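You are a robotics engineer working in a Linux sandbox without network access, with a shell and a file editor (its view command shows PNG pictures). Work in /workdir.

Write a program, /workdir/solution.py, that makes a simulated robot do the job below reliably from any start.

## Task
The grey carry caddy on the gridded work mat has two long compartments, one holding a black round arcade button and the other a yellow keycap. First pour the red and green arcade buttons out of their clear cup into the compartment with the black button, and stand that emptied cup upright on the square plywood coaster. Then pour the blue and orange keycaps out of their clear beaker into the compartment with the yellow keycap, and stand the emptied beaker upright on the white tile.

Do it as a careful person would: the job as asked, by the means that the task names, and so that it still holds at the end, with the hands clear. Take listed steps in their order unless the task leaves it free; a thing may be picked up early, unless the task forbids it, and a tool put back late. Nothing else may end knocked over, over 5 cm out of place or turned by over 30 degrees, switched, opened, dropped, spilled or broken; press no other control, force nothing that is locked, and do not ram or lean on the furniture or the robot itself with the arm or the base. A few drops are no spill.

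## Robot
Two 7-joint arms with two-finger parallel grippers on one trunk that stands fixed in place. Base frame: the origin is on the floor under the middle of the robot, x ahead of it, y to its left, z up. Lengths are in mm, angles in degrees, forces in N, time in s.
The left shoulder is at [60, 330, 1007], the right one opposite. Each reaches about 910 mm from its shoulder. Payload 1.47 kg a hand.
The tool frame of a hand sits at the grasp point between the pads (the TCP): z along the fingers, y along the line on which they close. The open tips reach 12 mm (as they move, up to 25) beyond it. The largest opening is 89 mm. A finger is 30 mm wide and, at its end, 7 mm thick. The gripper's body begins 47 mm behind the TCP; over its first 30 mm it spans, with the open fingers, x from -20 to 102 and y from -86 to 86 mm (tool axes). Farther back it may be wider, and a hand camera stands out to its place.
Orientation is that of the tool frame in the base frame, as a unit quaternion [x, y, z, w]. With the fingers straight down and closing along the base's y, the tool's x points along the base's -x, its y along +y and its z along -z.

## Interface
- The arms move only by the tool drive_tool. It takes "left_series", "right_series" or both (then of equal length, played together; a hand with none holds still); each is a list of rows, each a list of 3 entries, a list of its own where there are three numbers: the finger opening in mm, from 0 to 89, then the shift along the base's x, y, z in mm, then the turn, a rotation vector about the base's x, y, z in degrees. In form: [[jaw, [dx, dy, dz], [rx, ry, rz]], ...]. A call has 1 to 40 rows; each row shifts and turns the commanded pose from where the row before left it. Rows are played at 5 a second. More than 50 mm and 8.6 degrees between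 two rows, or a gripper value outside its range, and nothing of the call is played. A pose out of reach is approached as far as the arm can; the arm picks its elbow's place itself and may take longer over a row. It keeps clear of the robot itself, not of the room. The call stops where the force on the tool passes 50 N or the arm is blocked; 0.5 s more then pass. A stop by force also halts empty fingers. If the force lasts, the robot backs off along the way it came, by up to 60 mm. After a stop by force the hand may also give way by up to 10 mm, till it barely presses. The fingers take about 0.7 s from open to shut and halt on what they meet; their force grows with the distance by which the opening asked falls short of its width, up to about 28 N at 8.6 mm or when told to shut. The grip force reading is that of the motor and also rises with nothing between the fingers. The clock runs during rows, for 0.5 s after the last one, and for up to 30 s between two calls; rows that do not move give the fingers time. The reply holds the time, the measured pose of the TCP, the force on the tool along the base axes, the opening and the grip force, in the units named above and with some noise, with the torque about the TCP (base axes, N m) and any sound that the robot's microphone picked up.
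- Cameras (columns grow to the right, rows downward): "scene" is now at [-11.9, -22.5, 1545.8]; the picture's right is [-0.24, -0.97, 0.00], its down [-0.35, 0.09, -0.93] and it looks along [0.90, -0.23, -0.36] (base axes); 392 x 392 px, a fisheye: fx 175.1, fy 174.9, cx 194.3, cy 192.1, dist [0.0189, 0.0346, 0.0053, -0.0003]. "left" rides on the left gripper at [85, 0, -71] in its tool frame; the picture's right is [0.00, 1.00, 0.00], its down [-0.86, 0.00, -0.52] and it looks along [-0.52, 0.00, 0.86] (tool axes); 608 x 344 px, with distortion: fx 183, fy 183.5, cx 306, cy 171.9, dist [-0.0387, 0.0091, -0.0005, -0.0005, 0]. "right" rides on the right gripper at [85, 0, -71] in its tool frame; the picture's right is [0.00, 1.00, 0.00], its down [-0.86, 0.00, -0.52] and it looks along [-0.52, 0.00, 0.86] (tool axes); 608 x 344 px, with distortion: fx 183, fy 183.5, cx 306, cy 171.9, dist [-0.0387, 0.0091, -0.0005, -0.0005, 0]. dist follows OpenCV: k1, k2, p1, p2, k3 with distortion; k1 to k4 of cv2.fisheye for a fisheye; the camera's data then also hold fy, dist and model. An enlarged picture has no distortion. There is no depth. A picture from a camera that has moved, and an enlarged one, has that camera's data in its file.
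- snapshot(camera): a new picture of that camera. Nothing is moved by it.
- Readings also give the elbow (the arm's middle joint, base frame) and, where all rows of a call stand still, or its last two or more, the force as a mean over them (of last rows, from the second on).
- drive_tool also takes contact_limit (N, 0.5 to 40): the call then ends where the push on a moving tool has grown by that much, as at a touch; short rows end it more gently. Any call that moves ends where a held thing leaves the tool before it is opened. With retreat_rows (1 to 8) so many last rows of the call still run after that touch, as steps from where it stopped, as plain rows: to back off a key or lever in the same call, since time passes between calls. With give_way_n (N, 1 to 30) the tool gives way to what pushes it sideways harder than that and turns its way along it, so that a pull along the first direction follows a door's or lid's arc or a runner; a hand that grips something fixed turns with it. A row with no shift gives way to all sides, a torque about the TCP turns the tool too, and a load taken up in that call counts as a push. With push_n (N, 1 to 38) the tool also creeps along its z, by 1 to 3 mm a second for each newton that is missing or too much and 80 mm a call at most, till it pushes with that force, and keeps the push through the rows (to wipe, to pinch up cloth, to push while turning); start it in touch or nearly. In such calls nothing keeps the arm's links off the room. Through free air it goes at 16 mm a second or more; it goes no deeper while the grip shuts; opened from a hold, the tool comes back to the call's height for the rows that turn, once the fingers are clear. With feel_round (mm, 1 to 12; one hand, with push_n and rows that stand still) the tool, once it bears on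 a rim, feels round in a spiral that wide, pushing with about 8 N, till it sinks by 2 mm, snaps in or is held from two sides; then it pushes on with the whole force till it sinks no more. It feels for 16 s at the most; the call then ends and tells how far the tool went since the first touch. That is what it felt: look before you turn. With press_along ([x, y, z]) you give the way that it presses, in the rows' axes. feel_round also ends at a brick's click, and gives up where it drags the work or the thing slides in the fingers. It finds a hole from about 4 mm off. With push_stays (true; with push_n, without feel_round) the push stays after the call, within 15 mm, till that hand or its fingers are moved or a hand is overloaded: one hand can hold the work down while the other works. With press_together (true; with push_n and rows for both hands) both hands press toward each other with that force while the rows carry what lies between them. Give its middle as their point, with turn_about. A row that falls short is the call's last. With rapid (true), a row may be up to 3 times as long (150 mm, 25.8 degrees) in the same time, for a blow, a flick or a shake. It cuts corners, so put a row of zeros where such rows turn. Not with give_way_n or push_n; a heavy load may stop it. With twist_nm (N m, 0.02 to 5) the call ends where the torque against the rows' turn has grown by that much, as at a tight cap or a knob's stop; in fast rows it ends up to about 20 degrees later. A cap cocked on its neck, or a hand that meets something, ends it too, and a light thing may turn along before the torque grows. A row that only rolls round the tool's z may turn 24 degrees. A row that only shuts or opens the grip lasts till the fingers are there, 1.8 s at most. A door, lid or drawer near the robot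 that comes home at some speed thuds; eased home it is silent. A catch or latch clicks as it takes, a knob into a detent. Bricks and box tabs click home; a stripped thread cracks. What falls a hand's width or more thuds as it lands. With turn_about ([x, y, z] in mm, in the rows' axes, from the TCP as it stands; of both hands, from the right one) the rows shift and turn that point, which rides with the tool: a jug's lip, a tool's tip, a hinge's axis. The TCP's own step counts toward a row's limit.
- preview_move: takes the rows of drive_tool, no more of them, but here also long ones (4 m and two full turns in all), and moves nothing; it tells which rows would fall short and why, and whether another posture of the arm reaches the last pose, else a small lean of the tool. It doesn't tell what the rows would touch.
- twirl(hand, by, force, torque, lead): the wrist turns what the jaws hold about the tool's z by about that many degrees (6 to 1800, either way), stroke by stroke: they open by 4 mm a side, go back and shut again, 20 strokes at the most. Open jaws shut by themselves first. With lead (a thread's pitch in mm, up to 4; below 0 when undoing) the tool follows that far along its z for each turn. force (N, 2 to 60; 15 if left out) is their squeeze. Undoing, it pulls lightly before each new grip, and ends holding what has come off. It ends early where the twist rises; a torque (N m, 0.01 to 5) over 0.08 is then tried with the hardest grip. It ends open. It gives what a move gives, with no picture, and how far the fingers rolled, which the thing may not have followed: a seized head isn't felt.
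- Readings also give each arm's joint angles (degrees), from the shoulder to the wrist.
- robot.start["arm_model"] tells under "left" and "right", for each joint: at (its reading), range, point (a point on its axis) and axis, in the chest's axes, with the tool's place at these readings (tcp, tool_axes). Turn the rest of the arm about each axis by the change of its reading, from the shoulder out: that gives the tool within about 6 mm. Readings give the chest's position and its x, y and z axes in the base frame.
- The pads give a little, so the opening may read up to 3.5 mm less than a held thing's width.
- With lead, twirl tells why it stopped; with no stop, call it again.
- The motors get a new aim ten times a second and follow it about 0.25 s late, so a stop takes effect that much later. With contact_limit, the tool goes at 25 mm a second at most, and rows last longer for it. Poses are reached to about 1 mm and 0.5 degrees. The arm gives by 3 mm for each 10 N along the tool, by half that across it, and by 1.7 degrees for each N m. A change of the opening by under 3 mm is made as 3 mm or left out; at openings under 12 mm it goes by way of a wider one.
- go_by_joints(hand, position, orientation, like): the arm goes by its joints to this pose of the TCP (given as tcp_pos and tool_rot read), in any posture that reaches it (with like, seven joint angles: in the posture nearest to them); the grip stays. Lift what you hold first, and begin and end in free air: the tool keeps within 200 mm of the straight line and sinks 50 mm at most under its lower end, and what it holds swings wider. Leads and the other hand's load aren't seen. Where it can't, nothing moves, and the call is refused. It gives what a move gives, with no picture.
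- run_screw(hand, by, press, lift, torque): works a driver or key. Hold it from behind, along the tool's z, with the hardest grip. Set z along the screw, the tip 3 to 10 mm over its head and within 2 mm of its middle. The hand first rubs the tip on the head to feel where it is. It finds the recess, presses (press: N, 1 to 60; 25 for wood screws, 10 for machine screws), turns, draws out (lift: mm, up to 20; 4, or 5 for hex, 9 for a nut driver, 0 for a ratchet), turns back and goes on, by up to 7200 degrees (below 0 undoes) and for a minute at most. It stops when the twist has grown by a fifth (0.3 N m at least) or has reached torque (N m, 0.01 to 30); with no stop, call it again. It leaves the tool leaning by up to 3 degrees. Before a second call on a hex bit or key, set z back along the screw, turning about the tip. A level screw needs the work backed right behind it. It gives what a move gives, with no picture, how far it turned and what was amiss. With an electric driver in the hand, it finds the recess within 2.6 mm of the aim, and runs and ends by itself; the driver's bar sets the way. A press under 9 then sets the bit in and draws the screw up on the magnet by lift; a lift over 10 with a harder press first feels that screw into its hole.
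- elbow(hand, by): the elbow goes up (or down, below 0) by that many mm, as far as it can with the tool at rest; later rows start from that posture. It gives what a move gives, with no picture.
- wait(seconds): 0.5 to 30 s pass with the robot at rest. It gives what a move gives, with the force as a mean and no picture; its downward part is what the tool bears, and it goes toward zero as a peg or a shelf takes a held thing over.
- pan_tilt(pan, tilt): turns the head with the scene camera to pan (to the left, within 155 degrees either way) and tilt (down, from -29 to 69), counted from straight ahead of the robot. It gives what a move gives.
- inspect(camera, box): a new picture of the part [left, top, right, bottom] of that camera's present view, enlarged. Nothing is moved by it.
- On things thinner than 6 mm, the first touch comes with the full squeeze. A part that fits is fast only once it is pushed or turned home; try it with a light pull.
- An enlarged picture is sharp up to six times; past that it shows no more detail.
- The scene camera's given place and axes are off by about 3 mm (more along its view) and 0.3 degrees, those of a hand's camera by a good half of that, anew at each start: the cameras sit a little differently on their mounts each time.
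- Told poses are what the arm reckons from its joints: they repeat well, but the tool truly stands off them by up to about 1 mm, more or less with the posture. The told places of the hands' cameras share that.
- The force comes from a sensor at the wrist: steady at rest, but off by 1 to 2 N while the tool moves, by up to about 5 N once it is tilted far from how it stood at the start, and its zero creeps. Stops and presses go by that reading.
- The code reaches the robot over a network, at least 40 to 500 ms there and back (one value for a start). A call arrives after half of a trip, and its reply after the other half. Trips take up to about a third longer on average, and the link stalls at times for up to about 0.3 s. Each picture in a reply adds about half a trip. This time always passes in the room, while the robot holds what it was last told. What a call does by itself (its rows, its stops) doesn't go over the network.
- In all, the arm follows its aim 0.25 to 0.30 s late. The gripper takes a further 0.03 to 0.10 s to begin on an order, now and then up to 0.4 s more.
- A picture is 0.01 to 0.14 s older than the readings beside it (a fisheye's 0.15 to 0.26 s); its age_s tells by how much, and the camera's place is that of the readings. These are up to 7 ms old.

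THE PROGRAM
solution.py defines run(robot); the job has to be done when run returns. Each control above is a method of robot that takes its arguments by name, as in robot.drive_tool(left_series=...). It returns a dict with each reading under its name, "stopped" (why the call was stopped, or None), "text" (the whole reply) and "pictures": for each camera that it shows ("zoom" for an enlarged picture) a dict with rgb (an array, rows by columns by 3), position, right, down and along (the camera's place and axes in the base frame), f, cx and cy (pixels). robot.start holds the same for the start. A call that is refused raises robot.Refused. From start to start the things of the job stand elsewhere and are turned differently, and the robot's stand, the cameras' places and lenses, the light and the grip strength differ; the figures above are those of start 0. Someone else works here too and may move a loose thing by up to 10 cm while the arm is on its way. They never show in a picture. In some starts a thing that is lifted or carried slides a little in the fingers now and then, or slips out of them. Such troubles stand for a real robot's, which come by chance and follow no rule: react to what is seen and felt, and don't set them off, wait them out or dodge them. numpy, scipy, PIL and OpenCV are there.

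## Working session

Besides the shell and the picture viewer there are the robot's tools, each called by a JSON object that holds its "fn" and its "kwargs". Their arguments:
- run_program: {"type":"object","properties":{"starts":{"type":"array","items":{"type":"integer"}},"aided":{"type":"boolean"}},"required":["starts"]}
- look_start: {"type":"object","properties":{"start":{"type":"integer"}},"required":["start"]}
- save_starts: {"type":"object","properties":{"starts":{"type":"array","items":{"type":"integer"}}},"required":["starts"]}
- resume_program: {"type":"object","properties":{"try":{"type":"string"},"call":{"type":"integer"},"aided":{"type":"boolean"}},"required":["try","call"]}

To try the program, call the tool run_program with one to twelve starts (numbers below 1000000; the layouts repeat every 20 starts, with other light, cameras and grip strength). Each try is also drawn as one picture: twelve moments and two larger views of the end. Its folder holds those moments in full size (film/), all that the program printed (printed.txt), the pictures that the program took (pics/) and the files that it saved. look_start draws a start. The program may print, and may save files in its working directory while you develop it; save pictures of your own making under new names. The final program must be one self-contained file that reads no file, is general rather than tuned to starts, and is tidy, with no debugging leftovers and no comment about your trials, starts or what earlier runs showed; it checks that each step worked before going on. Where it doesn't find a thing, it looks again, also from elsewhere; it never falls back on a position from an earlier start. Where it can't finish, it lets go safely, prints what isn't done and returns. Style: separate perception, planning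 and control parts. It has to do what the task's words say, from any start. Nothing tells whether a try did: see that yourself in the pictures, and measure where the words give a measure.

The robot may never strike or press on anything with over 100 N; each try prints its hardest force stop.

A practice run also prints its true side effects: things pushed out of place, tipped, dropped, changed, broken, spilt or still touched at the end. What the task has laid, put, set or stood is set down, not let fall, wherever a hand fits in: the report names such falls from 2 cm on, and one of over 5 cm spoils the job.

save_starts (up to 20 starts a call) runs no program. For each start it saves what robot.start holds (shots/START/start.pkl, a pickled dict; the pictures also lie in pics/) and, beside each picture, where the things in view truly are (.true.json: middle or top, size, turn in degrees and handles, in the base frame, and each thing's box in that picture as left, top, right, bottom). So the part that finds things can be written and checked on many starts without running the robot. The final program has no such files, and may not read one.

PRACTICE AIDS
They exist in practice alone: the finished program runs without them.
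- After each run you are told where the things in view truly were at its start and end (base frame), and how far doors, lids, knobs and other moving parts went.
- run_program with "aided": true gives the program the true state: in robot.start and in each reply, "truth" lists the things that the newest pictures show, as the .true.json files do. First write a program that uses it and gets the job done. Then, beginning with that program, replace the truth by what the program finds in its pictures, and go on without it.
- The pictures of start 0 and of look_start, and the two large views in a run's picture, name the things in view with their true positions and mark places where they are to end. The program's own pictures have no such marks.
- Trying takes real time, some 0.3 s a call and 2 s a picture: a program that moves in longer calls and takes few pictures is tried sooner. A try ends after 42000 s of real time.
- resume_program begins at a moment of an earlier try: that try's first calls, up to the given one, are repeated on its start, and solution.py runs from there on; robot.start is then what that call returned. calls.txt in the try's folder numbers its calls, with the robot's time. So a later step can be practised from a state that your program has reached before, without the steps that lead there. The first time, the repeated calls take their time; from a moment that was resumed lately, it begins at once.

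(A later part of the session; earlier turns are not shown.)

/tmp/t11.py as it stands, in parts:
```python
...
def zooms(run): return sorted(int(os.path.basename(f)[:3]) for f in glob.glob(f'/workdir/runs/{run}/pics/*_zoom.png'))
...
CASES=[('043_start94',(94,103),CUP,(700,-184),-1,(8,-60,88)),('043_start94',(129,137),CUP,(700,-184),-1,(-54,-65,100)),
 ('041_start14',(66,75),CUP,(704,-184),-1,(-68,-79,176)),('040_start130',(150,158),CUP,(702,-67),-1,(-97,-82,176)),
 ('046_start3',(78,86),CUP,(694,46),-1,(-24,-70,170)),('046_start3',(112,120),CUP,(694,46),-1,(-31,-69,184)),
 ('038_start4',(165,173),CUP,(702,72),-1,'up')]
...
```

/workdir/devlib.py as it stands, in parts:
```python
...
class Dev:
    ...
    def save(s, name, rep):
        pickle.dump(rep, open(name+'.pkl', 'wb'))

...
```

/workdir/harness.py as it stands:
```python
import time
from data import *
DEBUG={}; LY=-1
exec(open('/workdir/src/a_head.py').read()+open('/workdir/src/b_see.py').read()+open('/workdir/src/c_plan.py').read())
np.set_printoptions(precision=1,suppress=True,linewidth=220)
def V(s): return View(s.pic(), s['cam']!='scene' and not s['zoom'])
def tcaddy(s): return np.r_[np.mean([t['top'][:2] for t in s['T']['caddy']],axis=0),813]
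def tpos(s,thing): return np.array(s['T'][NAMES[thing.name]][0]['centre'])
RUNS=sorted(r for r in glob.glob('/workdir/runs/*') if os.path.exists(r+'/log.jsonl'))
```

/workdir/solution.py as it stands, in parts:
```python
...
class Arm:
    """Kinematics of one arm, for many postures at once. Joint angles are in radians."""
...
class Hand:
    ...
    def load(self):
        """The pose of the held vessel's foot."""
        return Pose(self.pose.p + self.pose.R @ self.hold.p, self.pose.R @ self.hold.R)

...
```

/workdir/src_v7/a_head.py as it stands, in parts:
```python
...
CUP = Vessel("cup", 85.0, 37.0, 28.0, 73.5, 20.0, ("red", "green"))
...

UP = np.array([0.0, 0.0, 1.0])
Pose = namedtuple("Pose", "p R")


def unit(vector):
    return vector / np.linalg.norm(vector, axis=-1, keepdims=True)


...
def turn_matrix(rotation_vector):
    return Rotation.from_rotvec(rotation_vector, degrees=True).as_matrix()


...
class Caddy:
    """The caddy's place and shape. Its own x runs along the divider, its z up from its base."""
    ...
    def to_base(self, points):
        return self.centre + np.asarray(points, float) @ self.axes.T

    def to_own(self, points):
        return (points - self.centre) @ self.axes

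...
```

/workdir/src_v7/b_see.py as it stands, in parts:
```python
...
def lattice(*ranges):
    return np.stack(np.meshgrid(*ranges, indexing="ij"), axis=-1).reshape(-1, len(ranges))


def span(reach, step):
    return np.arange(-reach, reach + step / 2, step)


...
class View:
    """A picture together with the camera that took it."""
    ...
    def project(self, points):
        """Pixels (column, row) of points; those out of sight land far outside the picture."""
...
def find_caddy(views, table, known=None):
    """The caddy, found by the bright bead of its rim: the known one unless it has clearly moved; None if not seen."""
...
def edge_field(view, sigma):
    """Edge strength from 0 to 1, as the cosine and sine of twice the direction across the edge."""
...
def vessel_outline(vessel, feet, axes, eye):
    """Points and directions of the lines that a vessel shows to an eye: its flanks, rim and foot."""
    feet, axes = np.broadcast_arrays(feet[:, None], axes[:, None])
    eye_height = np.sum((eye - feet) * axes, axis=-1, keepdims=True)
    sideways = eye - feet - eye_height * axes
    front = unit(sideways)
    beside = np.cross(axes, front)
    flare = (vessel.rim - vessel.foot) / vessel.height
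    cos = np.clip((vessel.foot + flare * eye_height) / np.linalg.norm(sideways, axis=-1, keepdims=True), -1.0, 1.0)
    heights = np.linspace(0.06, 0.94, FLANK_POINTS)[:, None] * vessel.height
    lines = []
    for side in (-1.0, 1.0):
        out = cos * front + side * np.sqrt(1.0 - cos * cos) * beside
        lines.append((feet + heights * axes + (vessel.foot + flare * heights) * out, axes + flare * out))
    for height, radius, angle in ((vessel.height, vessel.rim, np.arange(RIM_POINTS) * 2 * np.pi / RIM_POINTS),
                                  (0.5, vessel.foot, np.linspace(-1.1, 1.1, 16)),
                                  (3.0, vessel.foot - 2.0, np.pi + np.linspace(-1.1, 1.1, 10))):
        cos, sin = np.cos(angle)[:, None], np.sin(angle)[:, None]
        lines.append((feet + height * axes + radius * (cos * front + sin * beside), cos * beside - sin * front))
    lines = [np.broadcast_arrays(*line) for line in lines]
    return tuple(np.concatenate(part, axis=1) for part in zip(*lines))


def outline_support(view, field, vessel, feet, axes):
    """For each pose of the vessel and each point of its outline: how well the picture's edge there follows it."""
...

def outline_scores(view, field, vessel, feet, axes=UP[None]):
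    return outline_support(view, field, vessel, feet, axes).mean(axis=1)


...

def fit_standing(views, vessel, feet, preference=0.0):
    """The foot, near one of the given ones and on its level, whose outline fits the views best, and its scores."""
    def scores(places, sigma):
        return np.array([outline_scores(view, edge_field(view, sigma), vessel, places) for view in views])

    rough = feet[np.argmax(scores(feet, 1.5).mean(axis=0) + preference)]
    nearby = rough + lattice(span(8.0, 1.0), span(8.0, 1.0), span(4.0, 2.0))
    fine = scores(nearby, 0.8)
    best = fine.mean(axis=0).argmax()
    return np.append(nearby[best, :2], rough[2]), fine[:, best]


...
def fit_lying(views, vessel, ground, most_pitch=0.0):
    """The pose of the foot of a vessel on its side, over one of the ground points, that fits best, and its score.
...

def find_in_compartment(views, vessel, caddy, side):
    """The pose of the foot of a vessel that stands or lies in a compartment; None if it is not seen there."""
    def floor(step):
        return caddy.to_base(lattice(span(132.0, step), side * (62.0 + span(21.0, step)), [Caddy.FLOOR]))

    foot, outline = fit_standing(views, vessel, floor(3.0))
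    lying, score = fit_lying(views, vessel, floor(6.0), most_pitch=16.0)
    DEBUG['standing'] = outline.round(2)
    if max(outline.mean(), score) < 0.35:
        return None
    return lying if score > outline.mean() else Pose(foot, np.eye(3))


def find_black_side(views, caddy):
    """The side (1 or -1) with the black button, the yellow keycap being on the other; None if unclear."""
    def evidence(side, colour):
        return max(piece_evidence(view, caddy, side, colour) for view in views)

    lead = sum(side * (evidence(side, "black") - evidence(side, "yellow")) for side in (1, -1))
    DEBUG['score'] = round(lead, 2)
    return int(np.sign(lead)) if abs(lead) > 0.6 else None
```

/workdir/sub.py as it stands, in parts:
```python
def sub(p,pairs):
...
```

```bash
cd /workdir; sed -n 40,120p runs/053_start142/calls.txt | cut -c1-160 | grep -v preview; ls runs/053_start142 runs/053_start142/pics | head -80; cat /tmp/t11.py /tmp/t12.py /tmp/t9.py
```

```text
40 70.5 s wait
41 70.5 s snapshot
42 73.0 s drive_tool
44 83.3 s drive_tool
45 84.3 s wait
46 84.4 s snapshot
47 87.3 s drive_tool
48 88.4 s wait
49 88.4 s snapshot
50 91.5 s drive_tool
51 92.6 s wait
52 92.7 s snapshot
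53 94.7 s drive_tool
54 96.3 s drive_tool
55 97.3 s wait
56 97.4 s snapshot
58 100.8 s drive_tool
59 101.8 s wait
60 101.9 s snapshot
61 104.2 s pan_tilt
62 105.2 s wait
63 105.3 s inspect
64 105.4 s snapshot
65 113.0 s drive_tool
66 114.1 s wait
67 114.1 s snapshot
68 116.4 s pan_tilt
69 117.4 s wait
70 117.5 s inspect
71 117.6 s snapshot
72 131.2 s drive_tool
73 132.2 s drive_tool
74 133.8 s wait
75 136.6 s drive_tool
76 138.2 s drive_tool
77 140.4 s drive_tool
78 141.8 s drive_tool
79 145.7 s go_by_joints
80 146.7 s pan_tilt
81 147.8 s wait
82 147.8 s inspect
83 148.0 s snapshot
84 148.1 s snapshot
86 159.1 s drive_tool
87 160.1 s wait
88 160.2 s snapshot
89 160.3 s inspect
90 161.4 s drive_tool
91 164.2 s go_by_joints
93 170.7 s drive_tool
94 171.8 s wait
95 171.9 s snapshot
96 172.0 s inspect
97 173.1 s drive_tool
98 176.3 s go_by_joints
100 198.5 s drive_tool
101 199.6 s wait
102 199.6 s snapshot
103 199.8 s inspect
105 202.4 s drive_tool
106 203.5 s wait
107 203.6 s snapshot
108 203.7 s inspect
runs/053_start142:
calls.txt
film
film.png
pics
printed.txt
solution.py

runs/053_start142/pics:
000_left.json
000_left.png
000_right.json
000_right.png
000_scene.json
000_scene.png
004_left.json
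004_left.png
007_left.json
007_left.png
011_right.json
011_right.png
014_right.json
014_right.png
018_zoom.json
018_zoom.png
022_zoom.json
022_zoom.png
023_left.json
023_left.png
024_right.json
024_right.png
028_zoom.json
028_zoom.png
031_left.json
031_left.png
036_right.json
036_right.png
041_zoom.json
041_zoom.png
045_left.json
045_left.png
050_right.json
050_right.png
056_right.json
056_right.png
060_right.json
060_right.png
064_right.json
064_right.png
068_right.json
068_right.png
073_right.json
073_right.png
077_zoom.json
077_zoom.png
078_left.json
078_left.png
082_right.json
082_right.png
085_zoom.json
085_zoom.png
086_left.json
086_left.png
100_zoom.json
100_zoom.png
101_left.json
101_left.png
102_right.json
102_right.png
107_right.json
107_right.png
108_zoom.json
108_zoom.png
115_right.json
115_right.png
116_zoom.json
116_zoom.png
124_right.json
124_right.png
125_zoom.json
import sys; sys.path.insert(0,'/workdir')
from harness import *
import harness
from PIL import Image, ImageDraw
from multiprocessing import Pool
cv2.setNumThreads(1)
def load(f):
    d=json.load(open(f+'.json')); d['rgb']=np.asarray(Image.open(f+'.png').convert('RGB')); return d
def zooms(run): return sorted(int(os.path.basename(f)[:3]) for f in glob.glob(f'/workdir/runs/{run}/pics/*_zoom.png'))
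def z(run,i): n=zooms(run); return n[i:i+2]
def first(run,call):
    n=[k for k in zooms(run) if k>call+20]; return n
CASES=[('043_start94',(94,103),CUP,(700,-184),-1,(8,-60,88)),('043_start94',(129,137),CUP,(700,-184),-1,(-54,-65,100)),
 ('041_start14',(66,75),CUP,(704,-184),-1,(-68,-79,176)),('040_start130',(150,158),CUP,(702,-67),-1,(-97,-82,176)),
 ('046_start3',(78,86),CUP,(694,46),-1,(-24,-70,170)),('046_start3',(112,120),CUP,(694,46),-1,(-31,-69,184)),
 ('038_start4',(165,173),CUP,(702,72),-1,'up')]
for run,c,t in (('044_start130',(700,-67),(-94,-82,176)),('045_start14',(700,-184),(-64,-78,174)),('047_start6',(618,-2),(-82,-72,182)),('048_start9',(750,3),(-86,-59,166)),('049_start74',(700,-184),(-64,-68,192))):
    L=[json.loads(l) for l in open(f'/workdir/runs/{run}/log.jsonl')]
    c=[d['result'][:2] for d in L if d.get('fn')=='find_caddy'][0]
    ins=[d for d in L if d['call']=='inspect']; k=[i for i,d in enumerate(ins) if any('look_into' in s for s in d['stack']) and any('search_compartment' in s for s in d['stack'])][0]
    allz=zooms(run); off=len(allz)-len(ins)
    CASES.append((run,tuple(allz[off+k:off+k+2]),CUP,tuple(c),-1,t))
def one(case):
    run,nums,vessel,c,side,true=case
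    views=[View(load(f'/workdir/runs/{run}/pics/{n:03d}_zoom')) for n in nums]; cad=Caddy((*c,811),0)
    DEBUG.clear(); pose=find_in_compartment(views,vessel,cad,side)
    r=None if pose is None else 'up' if is_upright(pose) else (cad.to_own(pose.p+vessel.height/2*pose.R[:,2]).round().tolist(), DEBUG['az'])
    return run,nums,true,r,DEBUG['score'][1],DEBUG['both'],np.round(np.array(DEBUG['parts'],float),2).tolist(),round(float(DEBUG['standing'].mean()),2)
if __name__=='__main__':
    with Pool(4) as p:
        for r in p.map(one,CASES): print(*r)
import sys; sys.path.insert(0,'/workdir'); sys.path.insert(0,'/tmp')
from t11 import *
import harness as H
def field(view,sigma,k,b):
    across, down = slopes(blurred(np.log(view.rgb + 30.0), b))
    xx, yy, xy = (blurred(p.mean(axis=2), sigma) for p in (across * across, down * down, across * down))
    energy = xx + yy + 1e-9
    strength = np.sqrt(energy) / (np.sqrt(energy) + k)
    return np.stack([xx - yy, 2 * xy], axis=-1) * (view.off_palm * strength / energy)[..., None]
NEG=[]
for run,n,c in [(f'039_start{k}',zooms(f'039_start{k}')[3],None) for k in (120,121,123,124,125,126)]:
    NEG.append((run,n,c))
import re
def caddy_of(run,n):
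    v=View(load(f'/workdir/runs/{run}/pics/{zooms(run)[0]:03d}_zoom')); return find_caddy([v],811.).centre[:2]
def study(arg):
    case,(k,b,w)=arg
    run,nums,vessel,c,side,true=case
    H.edge_field=lambda view,sigma: field(view,sigma,k,b); H.PART_WEIGHTS=w
    views=[View(load(f'/workdir/runs/{run}/pics/{n:03d}_zoom')) for n in nums]; cad=Caddy((*c,811),0)
    g=cad.to_base(lattice(span(132.0, 6.), side * (62.0 + span(21.0, 6.)), [Caddy.FLOOR]))
    pose,s=fit_lying(views,vessel,g,16.)
    mid=cad.to_own(pose.p+42.5*pose.R[:,2]); az=DEBUG['az'][0]
    if true is None or true=='up': return f'{s:.2f}'
    ok=np.hypot(mid[0]-true[0],mid[1]-true[1])<12 and abs((az-true[2]+180)%360-180)<15
    return f'{s:.2f}'+('' if ok else 'X')
if __name__=='__main__':
    negs=[(r,(n,),CUP,tuple(c or caddy_of(r,n)),-1,None) for r,n,c in NEG]
    for var in eval(sys.argv[1]):
        with Pool(2) as p:
            r=p.map(study,[(c,var) for c in CASES+negs])
        print(var,' '.join(r[:len(CASES)]),'| neg',' '.join(r[len(CASES):]),flush=True)
import sys,time,pickle; sys.path.insert(0,'/workdir')
from solution import *
import solution
st=pickle.load(open(sorted(__import__('glob').glob('/workdir/shots/*/start.pkl'))[0],'rb'))
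arm=Arm(st,'right'); sc=Scene(); sc.table=811.
for cy in (-184,50):
  sc.caddy=Caddy((700,cy,811),0)
  pose=lookout_pose(arm); j=arm.easy_posture(pose); 
  roll=-arm.inward*j[-1]; pose=Pose(pose.p,pose.R@turn_matrix(roll*UP)); j[-1]=0
  P=Planner(arm,sc,pose,j,hand_balls(OPEN))
  for x,y,az,pitch in ((0,-62,90,0),(0,-62,270,0),(-100,-70,70,16),(100,-60,120,0),(-130,-60,90,0),(0,-45,0,0),(-68,-79,180,0),(60,-60,200,8),(0,-60,45,0),(-110,-60,0,0)):
    f=lying_frame(CUP,az,pitch); mid=sc.caddy.to_base((x,y,37+42*np.sin(np.radians(pitch))))
    t=time.time(); print(cy,x,y,az,pitch,end=' '); P.to_fish_out(CUP,Pose(mid-42.5*f[:,2],f)); print('  t',round(time.time()-t,1))
```

```bash
cd /workdir; cat harness.py | head -60; cat sl.sh; cat showlog.py; python3 - <<'E'
import pickle,glob,numpy as np
from solution import *
st=pickle.load(open(sorted(glob.glob('/workdir/shots/*/start.pkl'))[0],'rb'))
a=Arm(st,'right')
print(a.points.round(), a.tcp.round()); print(np.degrees(a.low).round(), np.degrees(a.high).round())
for i in range(6): print(i, np.linalg.norm(a.points[i+1]-a.points[i]).round())
print(np.linalg.norm(a.tcp-a.points[5]), np.linalg.norm(a.tcp-a.points[6]))
E
```

```text
import time
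from data import *
DEBUG={}; LY=-1
exec(open('/workdir/src/a_head.py').read()+open('/workdir/src/b_see.py').read()+open('/workdir/src/c_plan.py').read())
np.set_printoptions(precision=1,suppress=True,linewidth=220)
def V(s): return View(s.pic(), s['cam']!='scene' and not s['zoom'])
def tcaddy(s): return np.r_[np.mean([t['top'][:2] for t in s['T']['caddy']],axis=0),813]
def tpos(s,thing): return np.array(s['T'][NAMES[thing.name]][0]['centre'])
RUNS=sorted(r for r in glob.glob('/workdir/runs/*') if os.path.exists(r+'/log.jsonl'))
#!/bin/bash
python3 showlog.py $@ | grep -v "preview\|pan_tilt" | sed -E 's/(advance|collect):[0-9]+>//; s/>move:[0-9]+//; s/:[0-9]+//g; s/<genexpr>>//; s/\[-?[0-9]+(, -?[0-9]+){6}\]//; s/drive_tool //; s/; the commanded pose is now the measured one//; s/ None \[\]//' | cut -c1-200
import sys,json,numpy as np
for l in open(sys.argv[1]+'/log.jsonl'):
    d=json.loads(l)
    if len(sys.argv)>2 and not (int(sys.argv[2])<=d['n']<=int(sys.argv[3])): continue
    st='>'.join(s for s in d['stack'] if s.split(':')[0] not in ('run','call','drive','do'))
    if d['call']=='see': print('   see',d['fn'],d['what'],np.round(d['result'],1) if isinstance(d['result'],(list,float)) else d['result'],d['debug']); continue
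    if d['call'] in('snapshot','inspect'): continue
    if 'refused' in d: print(d['n'],d['call'],st,'REFUSED',d['refused']); continue
    h='left' if 'left_series' in d['args'] or d['args'].get('hand')=='left' or d['args'].get('camera')=='left' else 'right'
    if d['call']=='preview_move': print(d['n'],'preview',st,' '.join(d['extra'])[:150]); continue
    print(d['n'],d['call'],st,h[0],d.get('time_s'),d.get(h+'_tcp_pos'),np.round(d.get(h+'_joint angles',[])).astype(int).tolist(),d.get(h+'_opening'),d.get(h+'_wrist_force'),d.get('stopped'),[e[:120] for e in d['extra'] if e and not e.startswith(('truth','picture'))][:3])
[[  60. -330. 1007.]
 [  60. -330. 1007.]
 [  20. -363. 1295.]
 [  59. -329. 1305.]
 [ 236. -177. 1567.]
 [ 236. -177. 1567.]
 [ 293. -128. 1470.]] [ 293. -127. 1321.]
[-175. -116. -175.   22. -175.  -95. -175.] [175. 118. 175. 181. 175. 178. 175.]
0 0.0
1 293.0
2 52.0
3 351.0
4 0.0
5 123.0
258.3026717522976 149.80083444363737
```

```bash
cd /workdir; python3 - <<'E'
import glob,json,os
import numpy as np
# caddy places over the layouts
for d in sorted(glob.glob('shots/10[0-1]?')):
    f=glob.glob(d+'/**/*scene*.true.json',recursive=True)
    if not f: continue
    t=json.load(open(f[0]))
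    t=t if isinstance(t,list) else t.get('things',t)
    print(d,[(x['name'][:8],[round(v) for v in (x.get('top') or x.get('middle'))]) for x in t if x['name'] in('caddy',) or 'cup' in x['name'] or 'beaker' in x['name']])
E
nproc; free -g
```

```text
2
               total        used        free      shared  buff/cache   available
Mem:               3           0           3           0           0           3
Swap:              0           0           0Traceback (most recent call last):
  File "<stdin>", line 9, in <module>
TypeError: 'NoneType' object is not iterable
```

```bash
cd /workdir; ls runs/053_start142/pics/*zoom.png runs/053_start140/pics/*zoom.png | tr '\n' ' '; cat mont.py
```

```text
runs/053_start140/pics/020_zoom.png runs/053_start140/pics/047_zoom.png runs/053_start140/pics/056_zoom.png runs/053_start140/pics/071_zoom.png runs/053_start140/pics/080_zoom.png runs/053_start140/pics/088_zoom.png runs/053_start140/pics/096_zoom.png runs/053_start140/pics/155_zoom.png runs/053_start140/pics/162_zoom.png runs/053_start140/pics/171_zoom.png runs/053_start140/pics/179_zoom.png runs/053_start140/pics/187_zoom.png runs/053_start140/pics/219_zoom.png runs/053_start140/pics/226_zoom.png runs/053_start140/pics/233_zoom.png runs/053_start140/pics/241_zoom.png runs/053_start140/pics/250_zoom.png runs/053_start140/pics/267_zoom.png runs/053_start140/pics/273_zoom.png runs/053_start140/pics/279_zoom.png runs/053_start140/pics/287_zoom.png runs/053_start140/pics/295_zoom.png runs/053_start140/pics/303_zoom.png runs/053_start140/pics/324_zoom.png runs/053_start140/pics/332_zoom.png runs/053_start140/pics/340_zoom.png runs/053_start140/pics/359_zoom.png runs/053_start140/pics/366_zoom.png runs/053_start140/pics/374_zoom.png runs/053_start140/pics/393_zoom.png runs/053_start140/pics/400_zoom.png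 runs/053_start140/pics/408_zoom.png runs/053_start140/pics/426_zoom.png runs/053_start140/pics/434_zoom.png runs/053_start140/pics/441_zoom.png runs/053_start140/pics/460_zoom.png runs/053_start140/pics/467_zoom.png runs/053_start140/pics/474_zoom.png runs/053_start140/pics/493_zoom.png runs/053_start140/pics/500_zoom.png runs/053_start140/pics/508_zoom.png runs/053_start140/pics/527_zoom.png runs/053_start140/pics/534_zoom.png runs/053_start140/pics/541_zoom.png runs/053_start140/pics/560_zoom.png runs/053_start140/pics/567_zoom.png runs/053_start140/pics/574_zoom.png runs/053_start142/pics/018_zoom.png runs/053_start142/pics/022_zoom.png runs/053_start142/pics/028_zoom.png runs/053_start142/pics/041_zoom.png runs/053_start142/pics/077_zoom.png runs/053_start142/pics/085_zoom.png runs/053_start142/pics/100_zoom.png runs/053_start142/pics/108_zoom.png runs/053_start142/pics/116_zoom.png runs/053_start142/pics/125_zoom.png runs/053_start142/pics/130_zoom.png runs/053_start142/pics/152_zoom.png runs/053_start142/pics/158_zoom.png runs/053_start142/pics/163_zoom.png runs/053_start142/pics/168_zoom.png runs/053_start142/pics/174_zoom.png runs/053_start142/pics/180_zoom.png runs/053_start142/pics/185_zoom.png runs/053_start142/pics/191_zoom.png runs/053_start142/pics/196_zoom.png import sys
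from PIL import Image, ImageDraw
out, cols = sys.argv[1], int(sys.argv[2]); fs = sys.argv[3:]
ims=[Image.open(f).convert('RGB') for f in fs]
w=max(i.width for i in ims); h=max(i.height for i in ims)
W=Image.new('RGB',(w*cols,h*((len(ims)+cols-1)//cols)))
for k,(i,f) in enumerate(zip(ims,fs)):
    ImageDraw.Draw(i).text((3,3),'/'.join(f.split('/')[-3:]).replace('/pics','').replace('.png',''),fill=(255,255,0))
    W.paste(i,(w*(k%cols),h*(k//cols)))
W.save(out)
```

```bash
cd /workdir; python3 mont.py view/a.png 2 runs/053_start142/pics/{108,116}_zoom.png runs/053_start140/pics/{080,088}_zoom.png; python3 -c "
from PIL import Image; print(Image.open('view/a.png').size)"
```

```text
(1216, 692)
```

View /workdir/view/a.png

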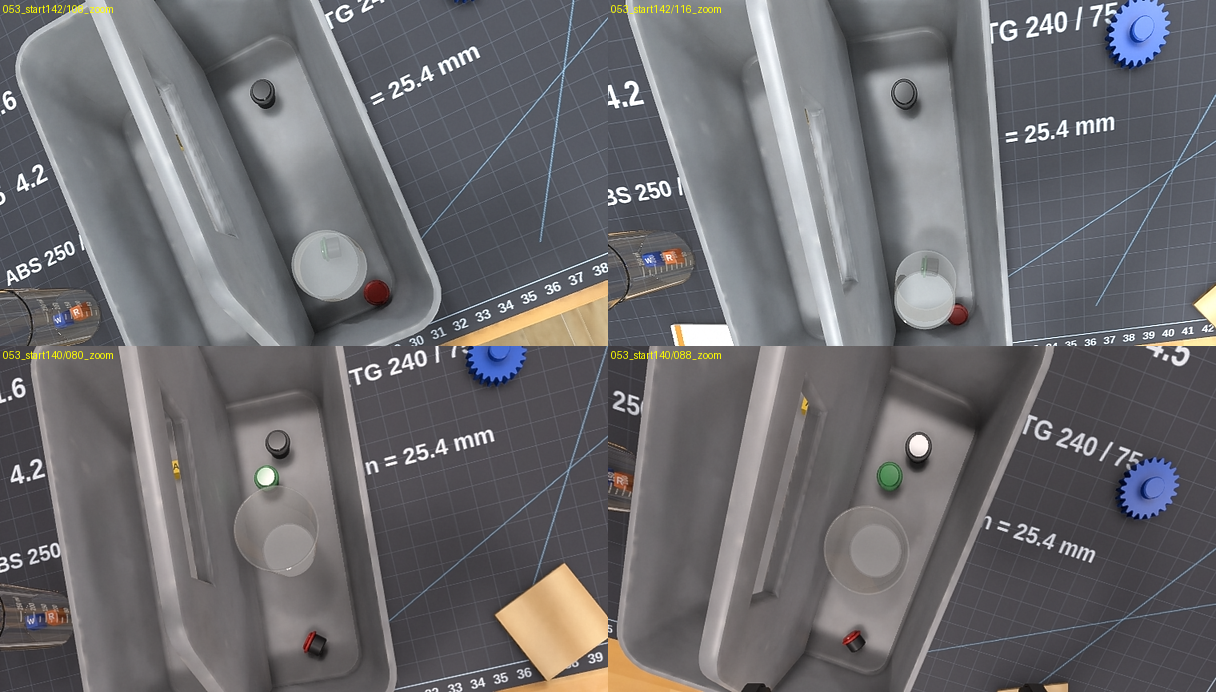

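```bash
cd /workdir; cat > /tmp/t13.py <<'E'
import sys; sys.path.insert(0,'/workdir'); sys.path.insert(0,'/tmp')
from t11 import *
def caddy_of(run):
    vs=[View(load(f'/workdir/runs/{run}/pics/{zooms(run)[0]:03d}_zoom'))]; return find_caddy(vs,811.)
NEW=[('053_start142',(108,116),CUP,None,-1,'down'),('053_start140',(80,88),CUP,None,-1,'up'),('053_start140',(171,179),CUP,None,-1,'up')]
def ends(case):
    run,nums,vessel,c,side,true=case
    views=[View(load(f'/workdir/runs/{run}/pics/{n:03d}_zoom')) for n in nums]; cad=Caddy((*c,811),0) if c else caddy_of(run)
    floor=cad.to_base(lattice(span(132.0, 3.), side * (62.0 + span(21.0, 3.)), [Caddy.FLOOR]))
    soft=[edge_field(v,1.5) for v in views]; sharp=[edge_field(v,.8) for v in views]
    out=[]
    for sign in (1,-1):
        feet=floor+(sign<0)*vessel.height*UP
        s=np.mean([outline_scores(v,f,vessel,feet,sign*UP[None]) for v,f in zip(views,soft)],axis=0)
        rough=feet[s.argmax()]
        res=[]
        for tilt in (0,12):
          best=(0,)
          for tx,ty in lattice(span(tilt,3.),span(tilt,3.)):
            axis=turn_matrix((tx,ty,0))@(sign*UP)
            mids=rough+sign*vessel.height/2*UP+lattice(span(8.,1.),span(8.,1.),span(4.,2.))
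            ft=mids-vessel.height/2*axis
            sc=np.mean([outline_scores(v,f,vessel,ft,axis[None]) for v,f in zip(views,sharp)],axis=0)
            if sc.max()>best[0]: best=(round(float(sc.max()),2),cad.to_own(ft[sc.argmax()]).round().tolist(),float(tx),float(ty))
          res.append(best)
        out.append(res)
    pose,score=fit_lying(views,vessel,cad.to_base(lattice(span(132.0, 6.), side * (62.0 + span(21.0, 6.)), [Caddy.FLOOR])),16.)
    return f'{run} {true} caddy {cad.centre.round()} {cad.yaw}\n   up {out[0]}\n   down {out[1]}\n   lying {score:.2f}'
if __name__=='__main__':
    with Pool(2) as p:
        for r in p.imap(ends,NEW+CASES): print(r,flush=True)
E
time python3 /tmp/t13.py
```

```text
053_start142 down caddy [ 702. -194.  811.] 0.0
   up [(0.26, [-93.0, -50.0, 6.0], 0.0, 0.0), (0.48, [-105.0, -34.0, 1.0], 12.0, 6.0)]
   down [(0.55, [-105.0, -48.0, 93.0], 0.0, 0.0), (0.55, [-105.0, -48.0, 93.0], 0.0, 0.0)]
   lying 0.31
053_start140 up caddy [812. -50. 811.] 0.0
   up [(0.2, [27.0, -64.0, 8.0], 0.0, 0.0), (0.31, [45.0, -75.0, 9.0], -12.0, -9.0)]
   down [(0.3, [-25.0, -45.0, 89.0], 0.0, 0.0), (0.33, [-27.0, -44.0, 92.0], 6.0, -9.0)]
   lying 0.30
053_start140 up caddy [812. -50. 811.] 0.0
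   up [(0.21, [28.0, -62.0, 4.0], 0.0, 0.0), (0.3, [26.0, -70.0, 9.0], -9.0, 9.0)]
   down [(0.31, [-26.0, -44.0, 87.0], 0.0, 0.0), (0.33, [-27.0, -43.0, 88.0], 6.0, -9.0)]
   lying 0.29
043_start94 (8, -60, 88) caddy [ 700. -184.  811.] 0.0
   up [(0.2, [106.0, -74.0, 6.0], 0.0, 0.0), (0.24, [109.0, -71.0, 7.0], 9.0, -12.0)]
   down [(0.26, [-86.0, -71.0, 93.0], 0.0, 0.0), (0.3, [-90.0, -72.0, 91.0], 0.0, -6.0)]
   lying 0.48
043_start94 (-54, -65, 100) caddy [ 700. -184.  811.] 0.0
   up [(0.2, [108.0, -74.0, 4.0], 0.0, 0.0), (0.26, [109.0, -71.0, 7.0], 9.0, -12.0)]
   down [(0.28, [10.0, -71.0, 93.0], 0.0, 0.0), (0.29, [9.0, -73.0, 89.0], 0.0, -3.0)]
   lying 0.45
041_start14 (-68, -79, 176) caddy [ 704. -184.  811.] 0.0
   up [(0.21, [100.0, -73.0, 0.0], 0.0, 0.0), (0.25, [101.0, -69.0, 1.0], 9.0, -9.0)]
   down [(0.31, [-80.0, -77.0, 93.0], 0.0, 0.0), (0.34, [-80.0, -78.0, 88.0], 0.0, 12.0)]
   lying 0.43
040_start130 (-97, -82, 176) caddy [702. -67. 811.] 0.0
   up [(0.22, [102.0, -77.0, 8.0], 0.0, 0.0), (0.27, [103.0, -75.0, 1.0], 9.0, -12.0)]
   down [(0.27, [-72.0, -85.0, 85.0], 0.0, 0.0), (0.3, [-71.0, -83.0, 84.0], -3.0, 12.0)]
   lying 0.46
046_start3 (-24, -70, 170) caddy [694.  46. 811.] 0.0
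   up [(0.22, [-46.0, -76.0, 8.0], 0.0, 0.0), (0.33, [-46.0, -78.0, 9.0], -12.0, 3.0)]
   down [(0.31, [-37.0, -69.0, 93.0], 0.0, 0.0), (0.31, [-39.0, -70.0, 89.0], 0.0, -3.0)]
   lying 0.39
046_start3 (-31, -69, 184) caddy [694.  46. 811.] 0.0
   up [(0.21, [107.0, -69.0, 6.0], 0.0, 0.0), (0.24, [111.0, -65.0, 1.0], 9.0, -12.0)]
   down [(0.3, [-43.0, -72.0, 85.0], 0.0, 0.0), (0.34, [-41.0, -72.0, 87.0], 0.0, 6.0)]
   lying 0.37
038_start4 up caddy [702.  72. 811.] 0.0
   up [(0.4, [-6.0, -76.0, 8.0], 0.0, 0.0), (0.46, [9.0, -94.0, 7.0], -12.0, -9.0)]
   down [(0.32, [-14.0, -75.0, 85.0], 0.0, 0.0), (0.35, [-14.0, -72.0, 90.0], -9.0, -3.0)]
   lying 0.29
044_start130 (-94, -82, 176) caddy [698. -70. 811.] 0.0
   up [(0.21, [107.0, -74.0, 8.0], 0.0, 0.0), (0.26, [109.0, -71.0, 1.0], 9.0, -12.0)]
   down [(0.26, [-68.0, -82.0, 85.0], 0.0, 0.0), (0.3, [-68.0, -80.0, 84.0], -3.0, 12.0)]
   lying 0.46
045_start14 (-64, -78, 174) caddy [ 700. -184.  811.] 0.0
   up [(0.21, [105.0, -72.0, 4.0], 0.0, 0.0), (0.24, [107.0, -69.0, 1.0], 9.0, -12.0)]
   down [(0.3, [-77.0, -78.0, 85.0], 0.0, 0.0), (0.32, [-77.0, -75.0, 92.0], 0.0, 12.0)]
   lying 0.43
047_start6 (-82, -72, 182) caddy [618.  -2. 811.] 0.0
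   up [(0.19, [105.0, -76.0, 2.0], 0.0, 0.0), (0.24, [106.0, -71.0, 1.0], 9.0, -12.0)]
   down [(0.32, [-95.0, -75.0, 93.0], 0.0, 0.0), (0.37, [-102.0, -77.0, 85.0], 0.0, -3.0)]
   lying 0.49
048_start9 (-86, -59, 166) caddy [748.   4. 811.] 0.0
   up [(0.21, [105.0, -74.0, 4.0], 0.0, 0.0), (0.25, [103.0, -81.0, 2.0], -12.0, -12.0)]
   down [(0.28, [-101.0, -51.0, 93.0], 0.0, 0.0), (0.36, [-100.0, -55.0, 91.0], 3.0, -3.0)]
   lying 0.47
049_start74 (-64, -68, 192) caddy [ 698. -184.  811.] 0.0
   up [(0.22, [110.0, -74.0, 6.0], 0.0, 0.0), (0.27, [110.0, -71.0, 1.0], 9.0, -12.0)]
   down [(0.32, [-77.0, -72.0, 91.0], 0.0, 0.0), (0.33, [-88.0, -74.0, 85.0], 0.0, -6.0)]
   lying 0.41
real	5m53.847s
user	9m19.983s
sys	1m19.736s
```

```bash
cd /workdir; cat > /tmp/t14.py <<'E'
import sys; sys.path.insert(0,'/workdir'); sys.path.insert(0,'/tmp')
from t13 import *
run='053_start140'; views=[View(load(f'/workdir/runs/{run}/pics/{n:03d}_zoom')) for n in (80,88)]
cad=caddy_of(run)
def tri(pix):
    A=np.zeros((3,3)); b=np.zeros(3)
    for v,p in zip(views,pix):
        d=unit(v.axes@np.r_[(np.array(p)-v.middle)/v.focal,1]); M=np.eye(3)-np.outer(d,d); A+=M; b+=M@v.eye
    return np.linalg.solve(A,b)
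print([cad.to_own(v.eye) for v in views])
rim=tri([(277,529-346),(866-608,549-346)]); foot=tri([(289,549-346),(875-608,551-346)])
print(cad.to_own(rim),cad.to_own(foot))
ims=[]
for v in views:
    S=3; im=Image.fromarray(np.clip((v.rgb-60)*2,0,255).astype(np.uint8)).resize((v.rgb.shape[1]*S,v.rgb.shape[0]*S),Image.BICUBIC)
    c=v.project(foot[None])[0]*S
    raw=im.crop((c[0]-230,c[1]-230,c[0]+230,c[1]+230))
    d=ImageDraw.Draw(im)
    f=np.r_[foot[:2],815.]
    pts,_=vessel_outline(CUP,f[None],UP[None],v.eye)
    for x,y in v.project(pts)[0]*S+1: d.ellipse((x-1.5,y-1.5,x+1.5,y+1.5),fill=(255,0,0))
    ims+= [raw,im.crop((c[0]-230,c[1]-230,c[0]+230,c[1]+230))]
    sup=outline_support(v,edge_field(v,.8),CUP,f[None],UP[None])[0]
    print([round(float(p.mean()),2) for p in np.split(sup,np.cumsum([14,14,28,16]))])
W=Image.new('RGB',(920,920))
for k,i in enumerate(ims): W.paste(i,(460*(k%2),460*(k//2)))
W.save('/workdir/view/a.png')
E
python3 /tmp/t14.py
```

```text
[array([-121.6,  -71.2,  404. ]), array([-11.2, -69.8, 363.4])]
[-20.3 -36.3  86.3] [-21.8 -37.   12.8]
[0.63, 0.66, 0.45, 0.72, 0.17]
[-0.57, -0.57, 0.56, 0.64, 0.16]
```

View /workdir/view/a.png

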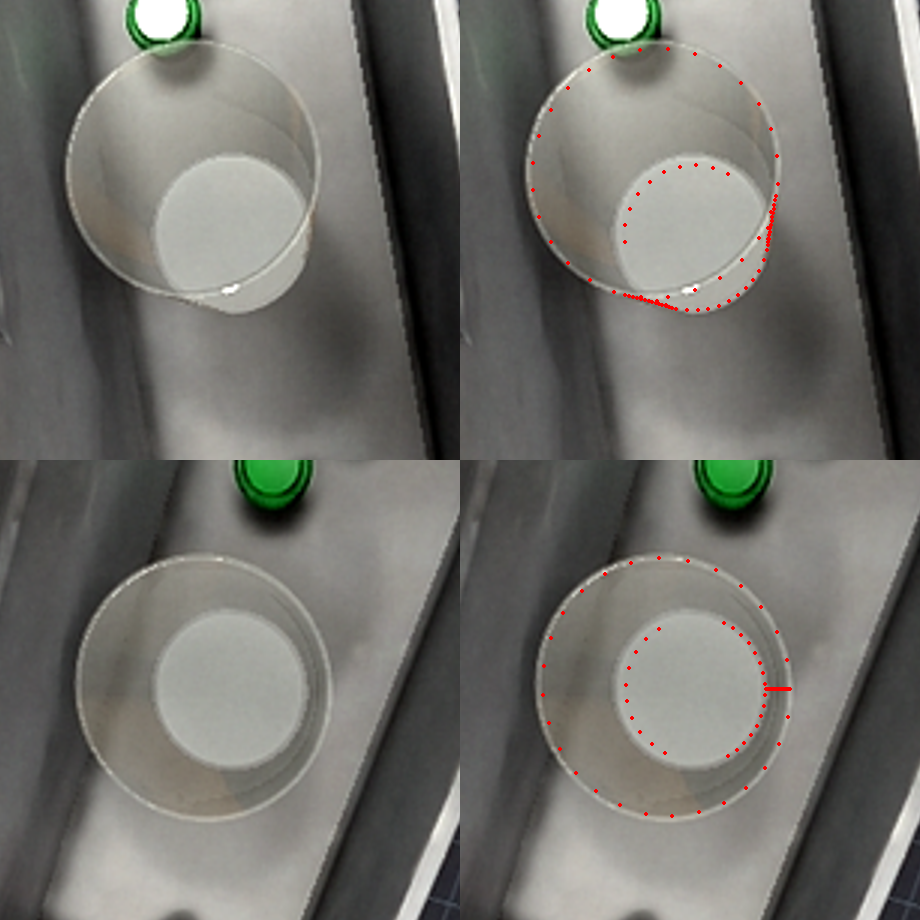

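```bash
cd /workdir; cat > /tmp/e1.py <<'E'
import sys; sys.path.insert(0,'/workdir')
from sub import sub
sub('b_see.py',[
('''    """Points and directions of the lines that a vessel shows to an eye: its flanks, rim and foot."""''',
 '''    """Points and directions of the lines that a vessel shows to an eye: its flanks (unless end on), rim and foot."""'''),
('''        lines.append((feet + heights * axes + (vessel.foot + flare * heights) * out, axes + flare * out))''',
 '''        direction = (axes + flare * out) * (np.abs(cos) < 1.0)
        lines.append((feet + heights * axes + (vessel.foot + flare * heights) * out, direction))'''),
('''def outline_scores(view, field, vessel, feet, axes=UP[None]):''','''def outline_scores(view, field, vessel, feet, axes):'''),
('''def fit_standing(views, vessel, feet, preference=0.0):''','''def fit_standing(views, vessel, feet, preference=0.0, axis=UP):'''),
('''outline_scores(view, edge_field(view, sigma), vessel, places) for view in views])''','''outline_scores(view, edge_field(view, sigma), vessel, places, axis[None]) for view in views])'''),
(('def find_in_compartment(','def find_black_side('),'''def find_in_compartment(views, vessel, caddy, side):
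    """The pose of the foot of a vessel that lies in a compartment or stands there, either way up; None if not seen."""
    def floor(step):
        return caddy.to_base(lattice(span(132.0, step), side * (62.0 + span(24.0, step)), [Caddy.FLOOR]))

    fits = [fit_lying(views, vessel, floor(6.0), most_pitch=16.0)]
    for frame, height in ((np.eye(3), 0.0), (UPSIDE_DOWN, vessel.height)):
        foot, outline = fit_standing(views, vessel, floor(3.0) + height * UP, axis=frame[:, 2])
        fits.append((Pose(foot, frame), outline.mean()))
    DEBUG['fits'] = [round(float(fit[1]), 2) for fit in fits]
    pose, score = max(fits, key=lambda fit: fit[1])
    return pose if score > 0.35 else None


'''),
])
sub('a_head.py',[('''UP = np.array([0.0, 0.0, 1.0])
''','''UP = np.array([0.0, 0.0, 1.0])
UPSIDE_DOWN = np.diag([1.0, -1.0, -1.0])
''')])
E
cat sub.py; python3 /tmp/e1.py; sed -n '/^def find_in_compartment/,/^def find_black/p' src/b_see.py
cat > /tmp/t15.py <<'E'
import sys; sys.path.insert(0,'/workdir'); sys.path.insert(0,'/tmp')
from t13 import *
def one(case):
    run,nums,vessel,c,side,true=case
    views=[View(load(f'/workdir/runs/{run}/pics/{n:03d}_zoom')) for n in nums]; cad=Caddy((*c,811),0) if c else caddy_of(run)
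    DEBUG.clear(); pose=find_in_compartment(views,vessel,cad,side)
    r=None if pose is None else (cad.to_own(pose.p+vessel.height/2*pose.R[:,2]).round().tolist(), pose.R[:,2].round(1).tolist())
    return run,true,r,DEBUG['fits']
if __name__=='__main__':
    with Pool(2) as p:
        for r in p.imap(one,NEW+CASES): print(*r,flush=True)
E
time python3 /tmp/t15.py
```

```text
def sub(p,pairs):
    s=open('/workdir/src/'+p).read()
    for a,b in pairs:
        if isinstance(a,tuple):
            i=s.index(a[0]); j=s.index(a[1],i); s=s[:i]+b+s[j:]
        else:
            assert s.count(a)==1,(p,a,s.count(a))
            s=s.replace(a,b)
    open('/workdir/src/'+p,'w').write(s)
def find_in_compartment(views, vessel, caddy, side):
    """The pose of the foot of a vessel that lies in a compartment or stands there, either way up; None if not seen."""
    def floor(step):
        return caddy.to_base(lattice(span(132.0, step), side * (62.0 + span(24.0, step)), [Caddy.FLOOR]))

    fits = [fit_lying(views, vessel, floor(6.0), most_pitch=16.0)]
    for frame, height in ((np.eye(3), 0.0), (UPSIDE_DOWN, vessel.height)):
        foot, outline = fit_standing(views, vessel, floor(3.0) + height * UP, axis=frame[:, 2])
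        fits.append((Pose(foot, frame), outline.mean()))
    DEBUG['fits'] = [round(float(fit[1]), 2) for fit in fits]
    pose, score = max(fits, key=lambda fit: fit[1])
    return pose if score > 0.35 else None


def find_black_side(views, caddy):
053_start142 down ([-105.0, -48.0, 46.0], [0.0, 0.0, -1.0]) [0.31, 0.28, 0.55]
053_start140 up ([-22.0, -36.0, 46.0], [0.0, 0.0, 1.0]) [0.3, 0.48, 0.3]
053_start140 up ([-23.0, -36.0, 46.0], [0.0, 0.0, 1.0]) [0.29, 0.46, 0.31]
043_start94 (8, -60, 88) ([8.0, -60.0, 43.0], [0.0, 1.0, -0.1]) [0.48, 0.2, 0.26]
043_start94 (-54, -65, 100) ([-52.0, -59.0, 40.0], [-0.2, 1.0, 0.1]) [0.45, 0.2, 0.28]
041_start14 (-68, -79, 176) ([-68.0, -78.0, 39.0], [-1.0, 0.1, 0.0]) [0.43, 0.21, 0.31]
040_start130 (-97, -82, 176) ([-98.0, -84.0, 55.0], [-0.9, 0.1, 0.4]) [0.46, 0.22, 0.27]
046_start3 (-24, -70, 170) ([-24.0, -70.0, 40.0], [-1.0, 0.2, 0.1]) [0.39, 0.21, 0.31]
046_start3 (-31, -69, 184) ([-32.0, -68.0, 40.0], [-1.0, -0.0, 0.1]) [0.37, 0.21, 0.3]
038_start4 up ([-5.0, -77.0, 46.0], [0.0, 0.0, 1.0]) [0.29, 0.46, 0.32]
044_start130 (-94, -82, 176) ([-94.0, -82.0, 52.0], [-0.9, 0.1, 0.4]) [0.46, 0.21, 0.26]
045_start14 (-64, -78, 174) ([-64.0, -78.0, 40.0], [-1.0, 0.1, 0.1]) [0.43, 0.21, 0.3]
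047_start6 (-82, -72, 182) ([-82.0, -72.0, 40.0], [-1.0, -0.0, 0.1]) [0.49, 0.19, 0.32]
048_start9 (-86, -59, 166) ([-86.0, -59.0, 41.0], [-1.0, 0.2, 0.0]) [0.47, 0.21, 0.28]
049_start74 (-64, -68, 192) ([-66.0, -66.0, 40.0], [-1.0, -0.2, 0.1]) [0.41, 0.22, 0.32]
real	2m51.644s
user	5m11.239s
sys	0m3.178s
```

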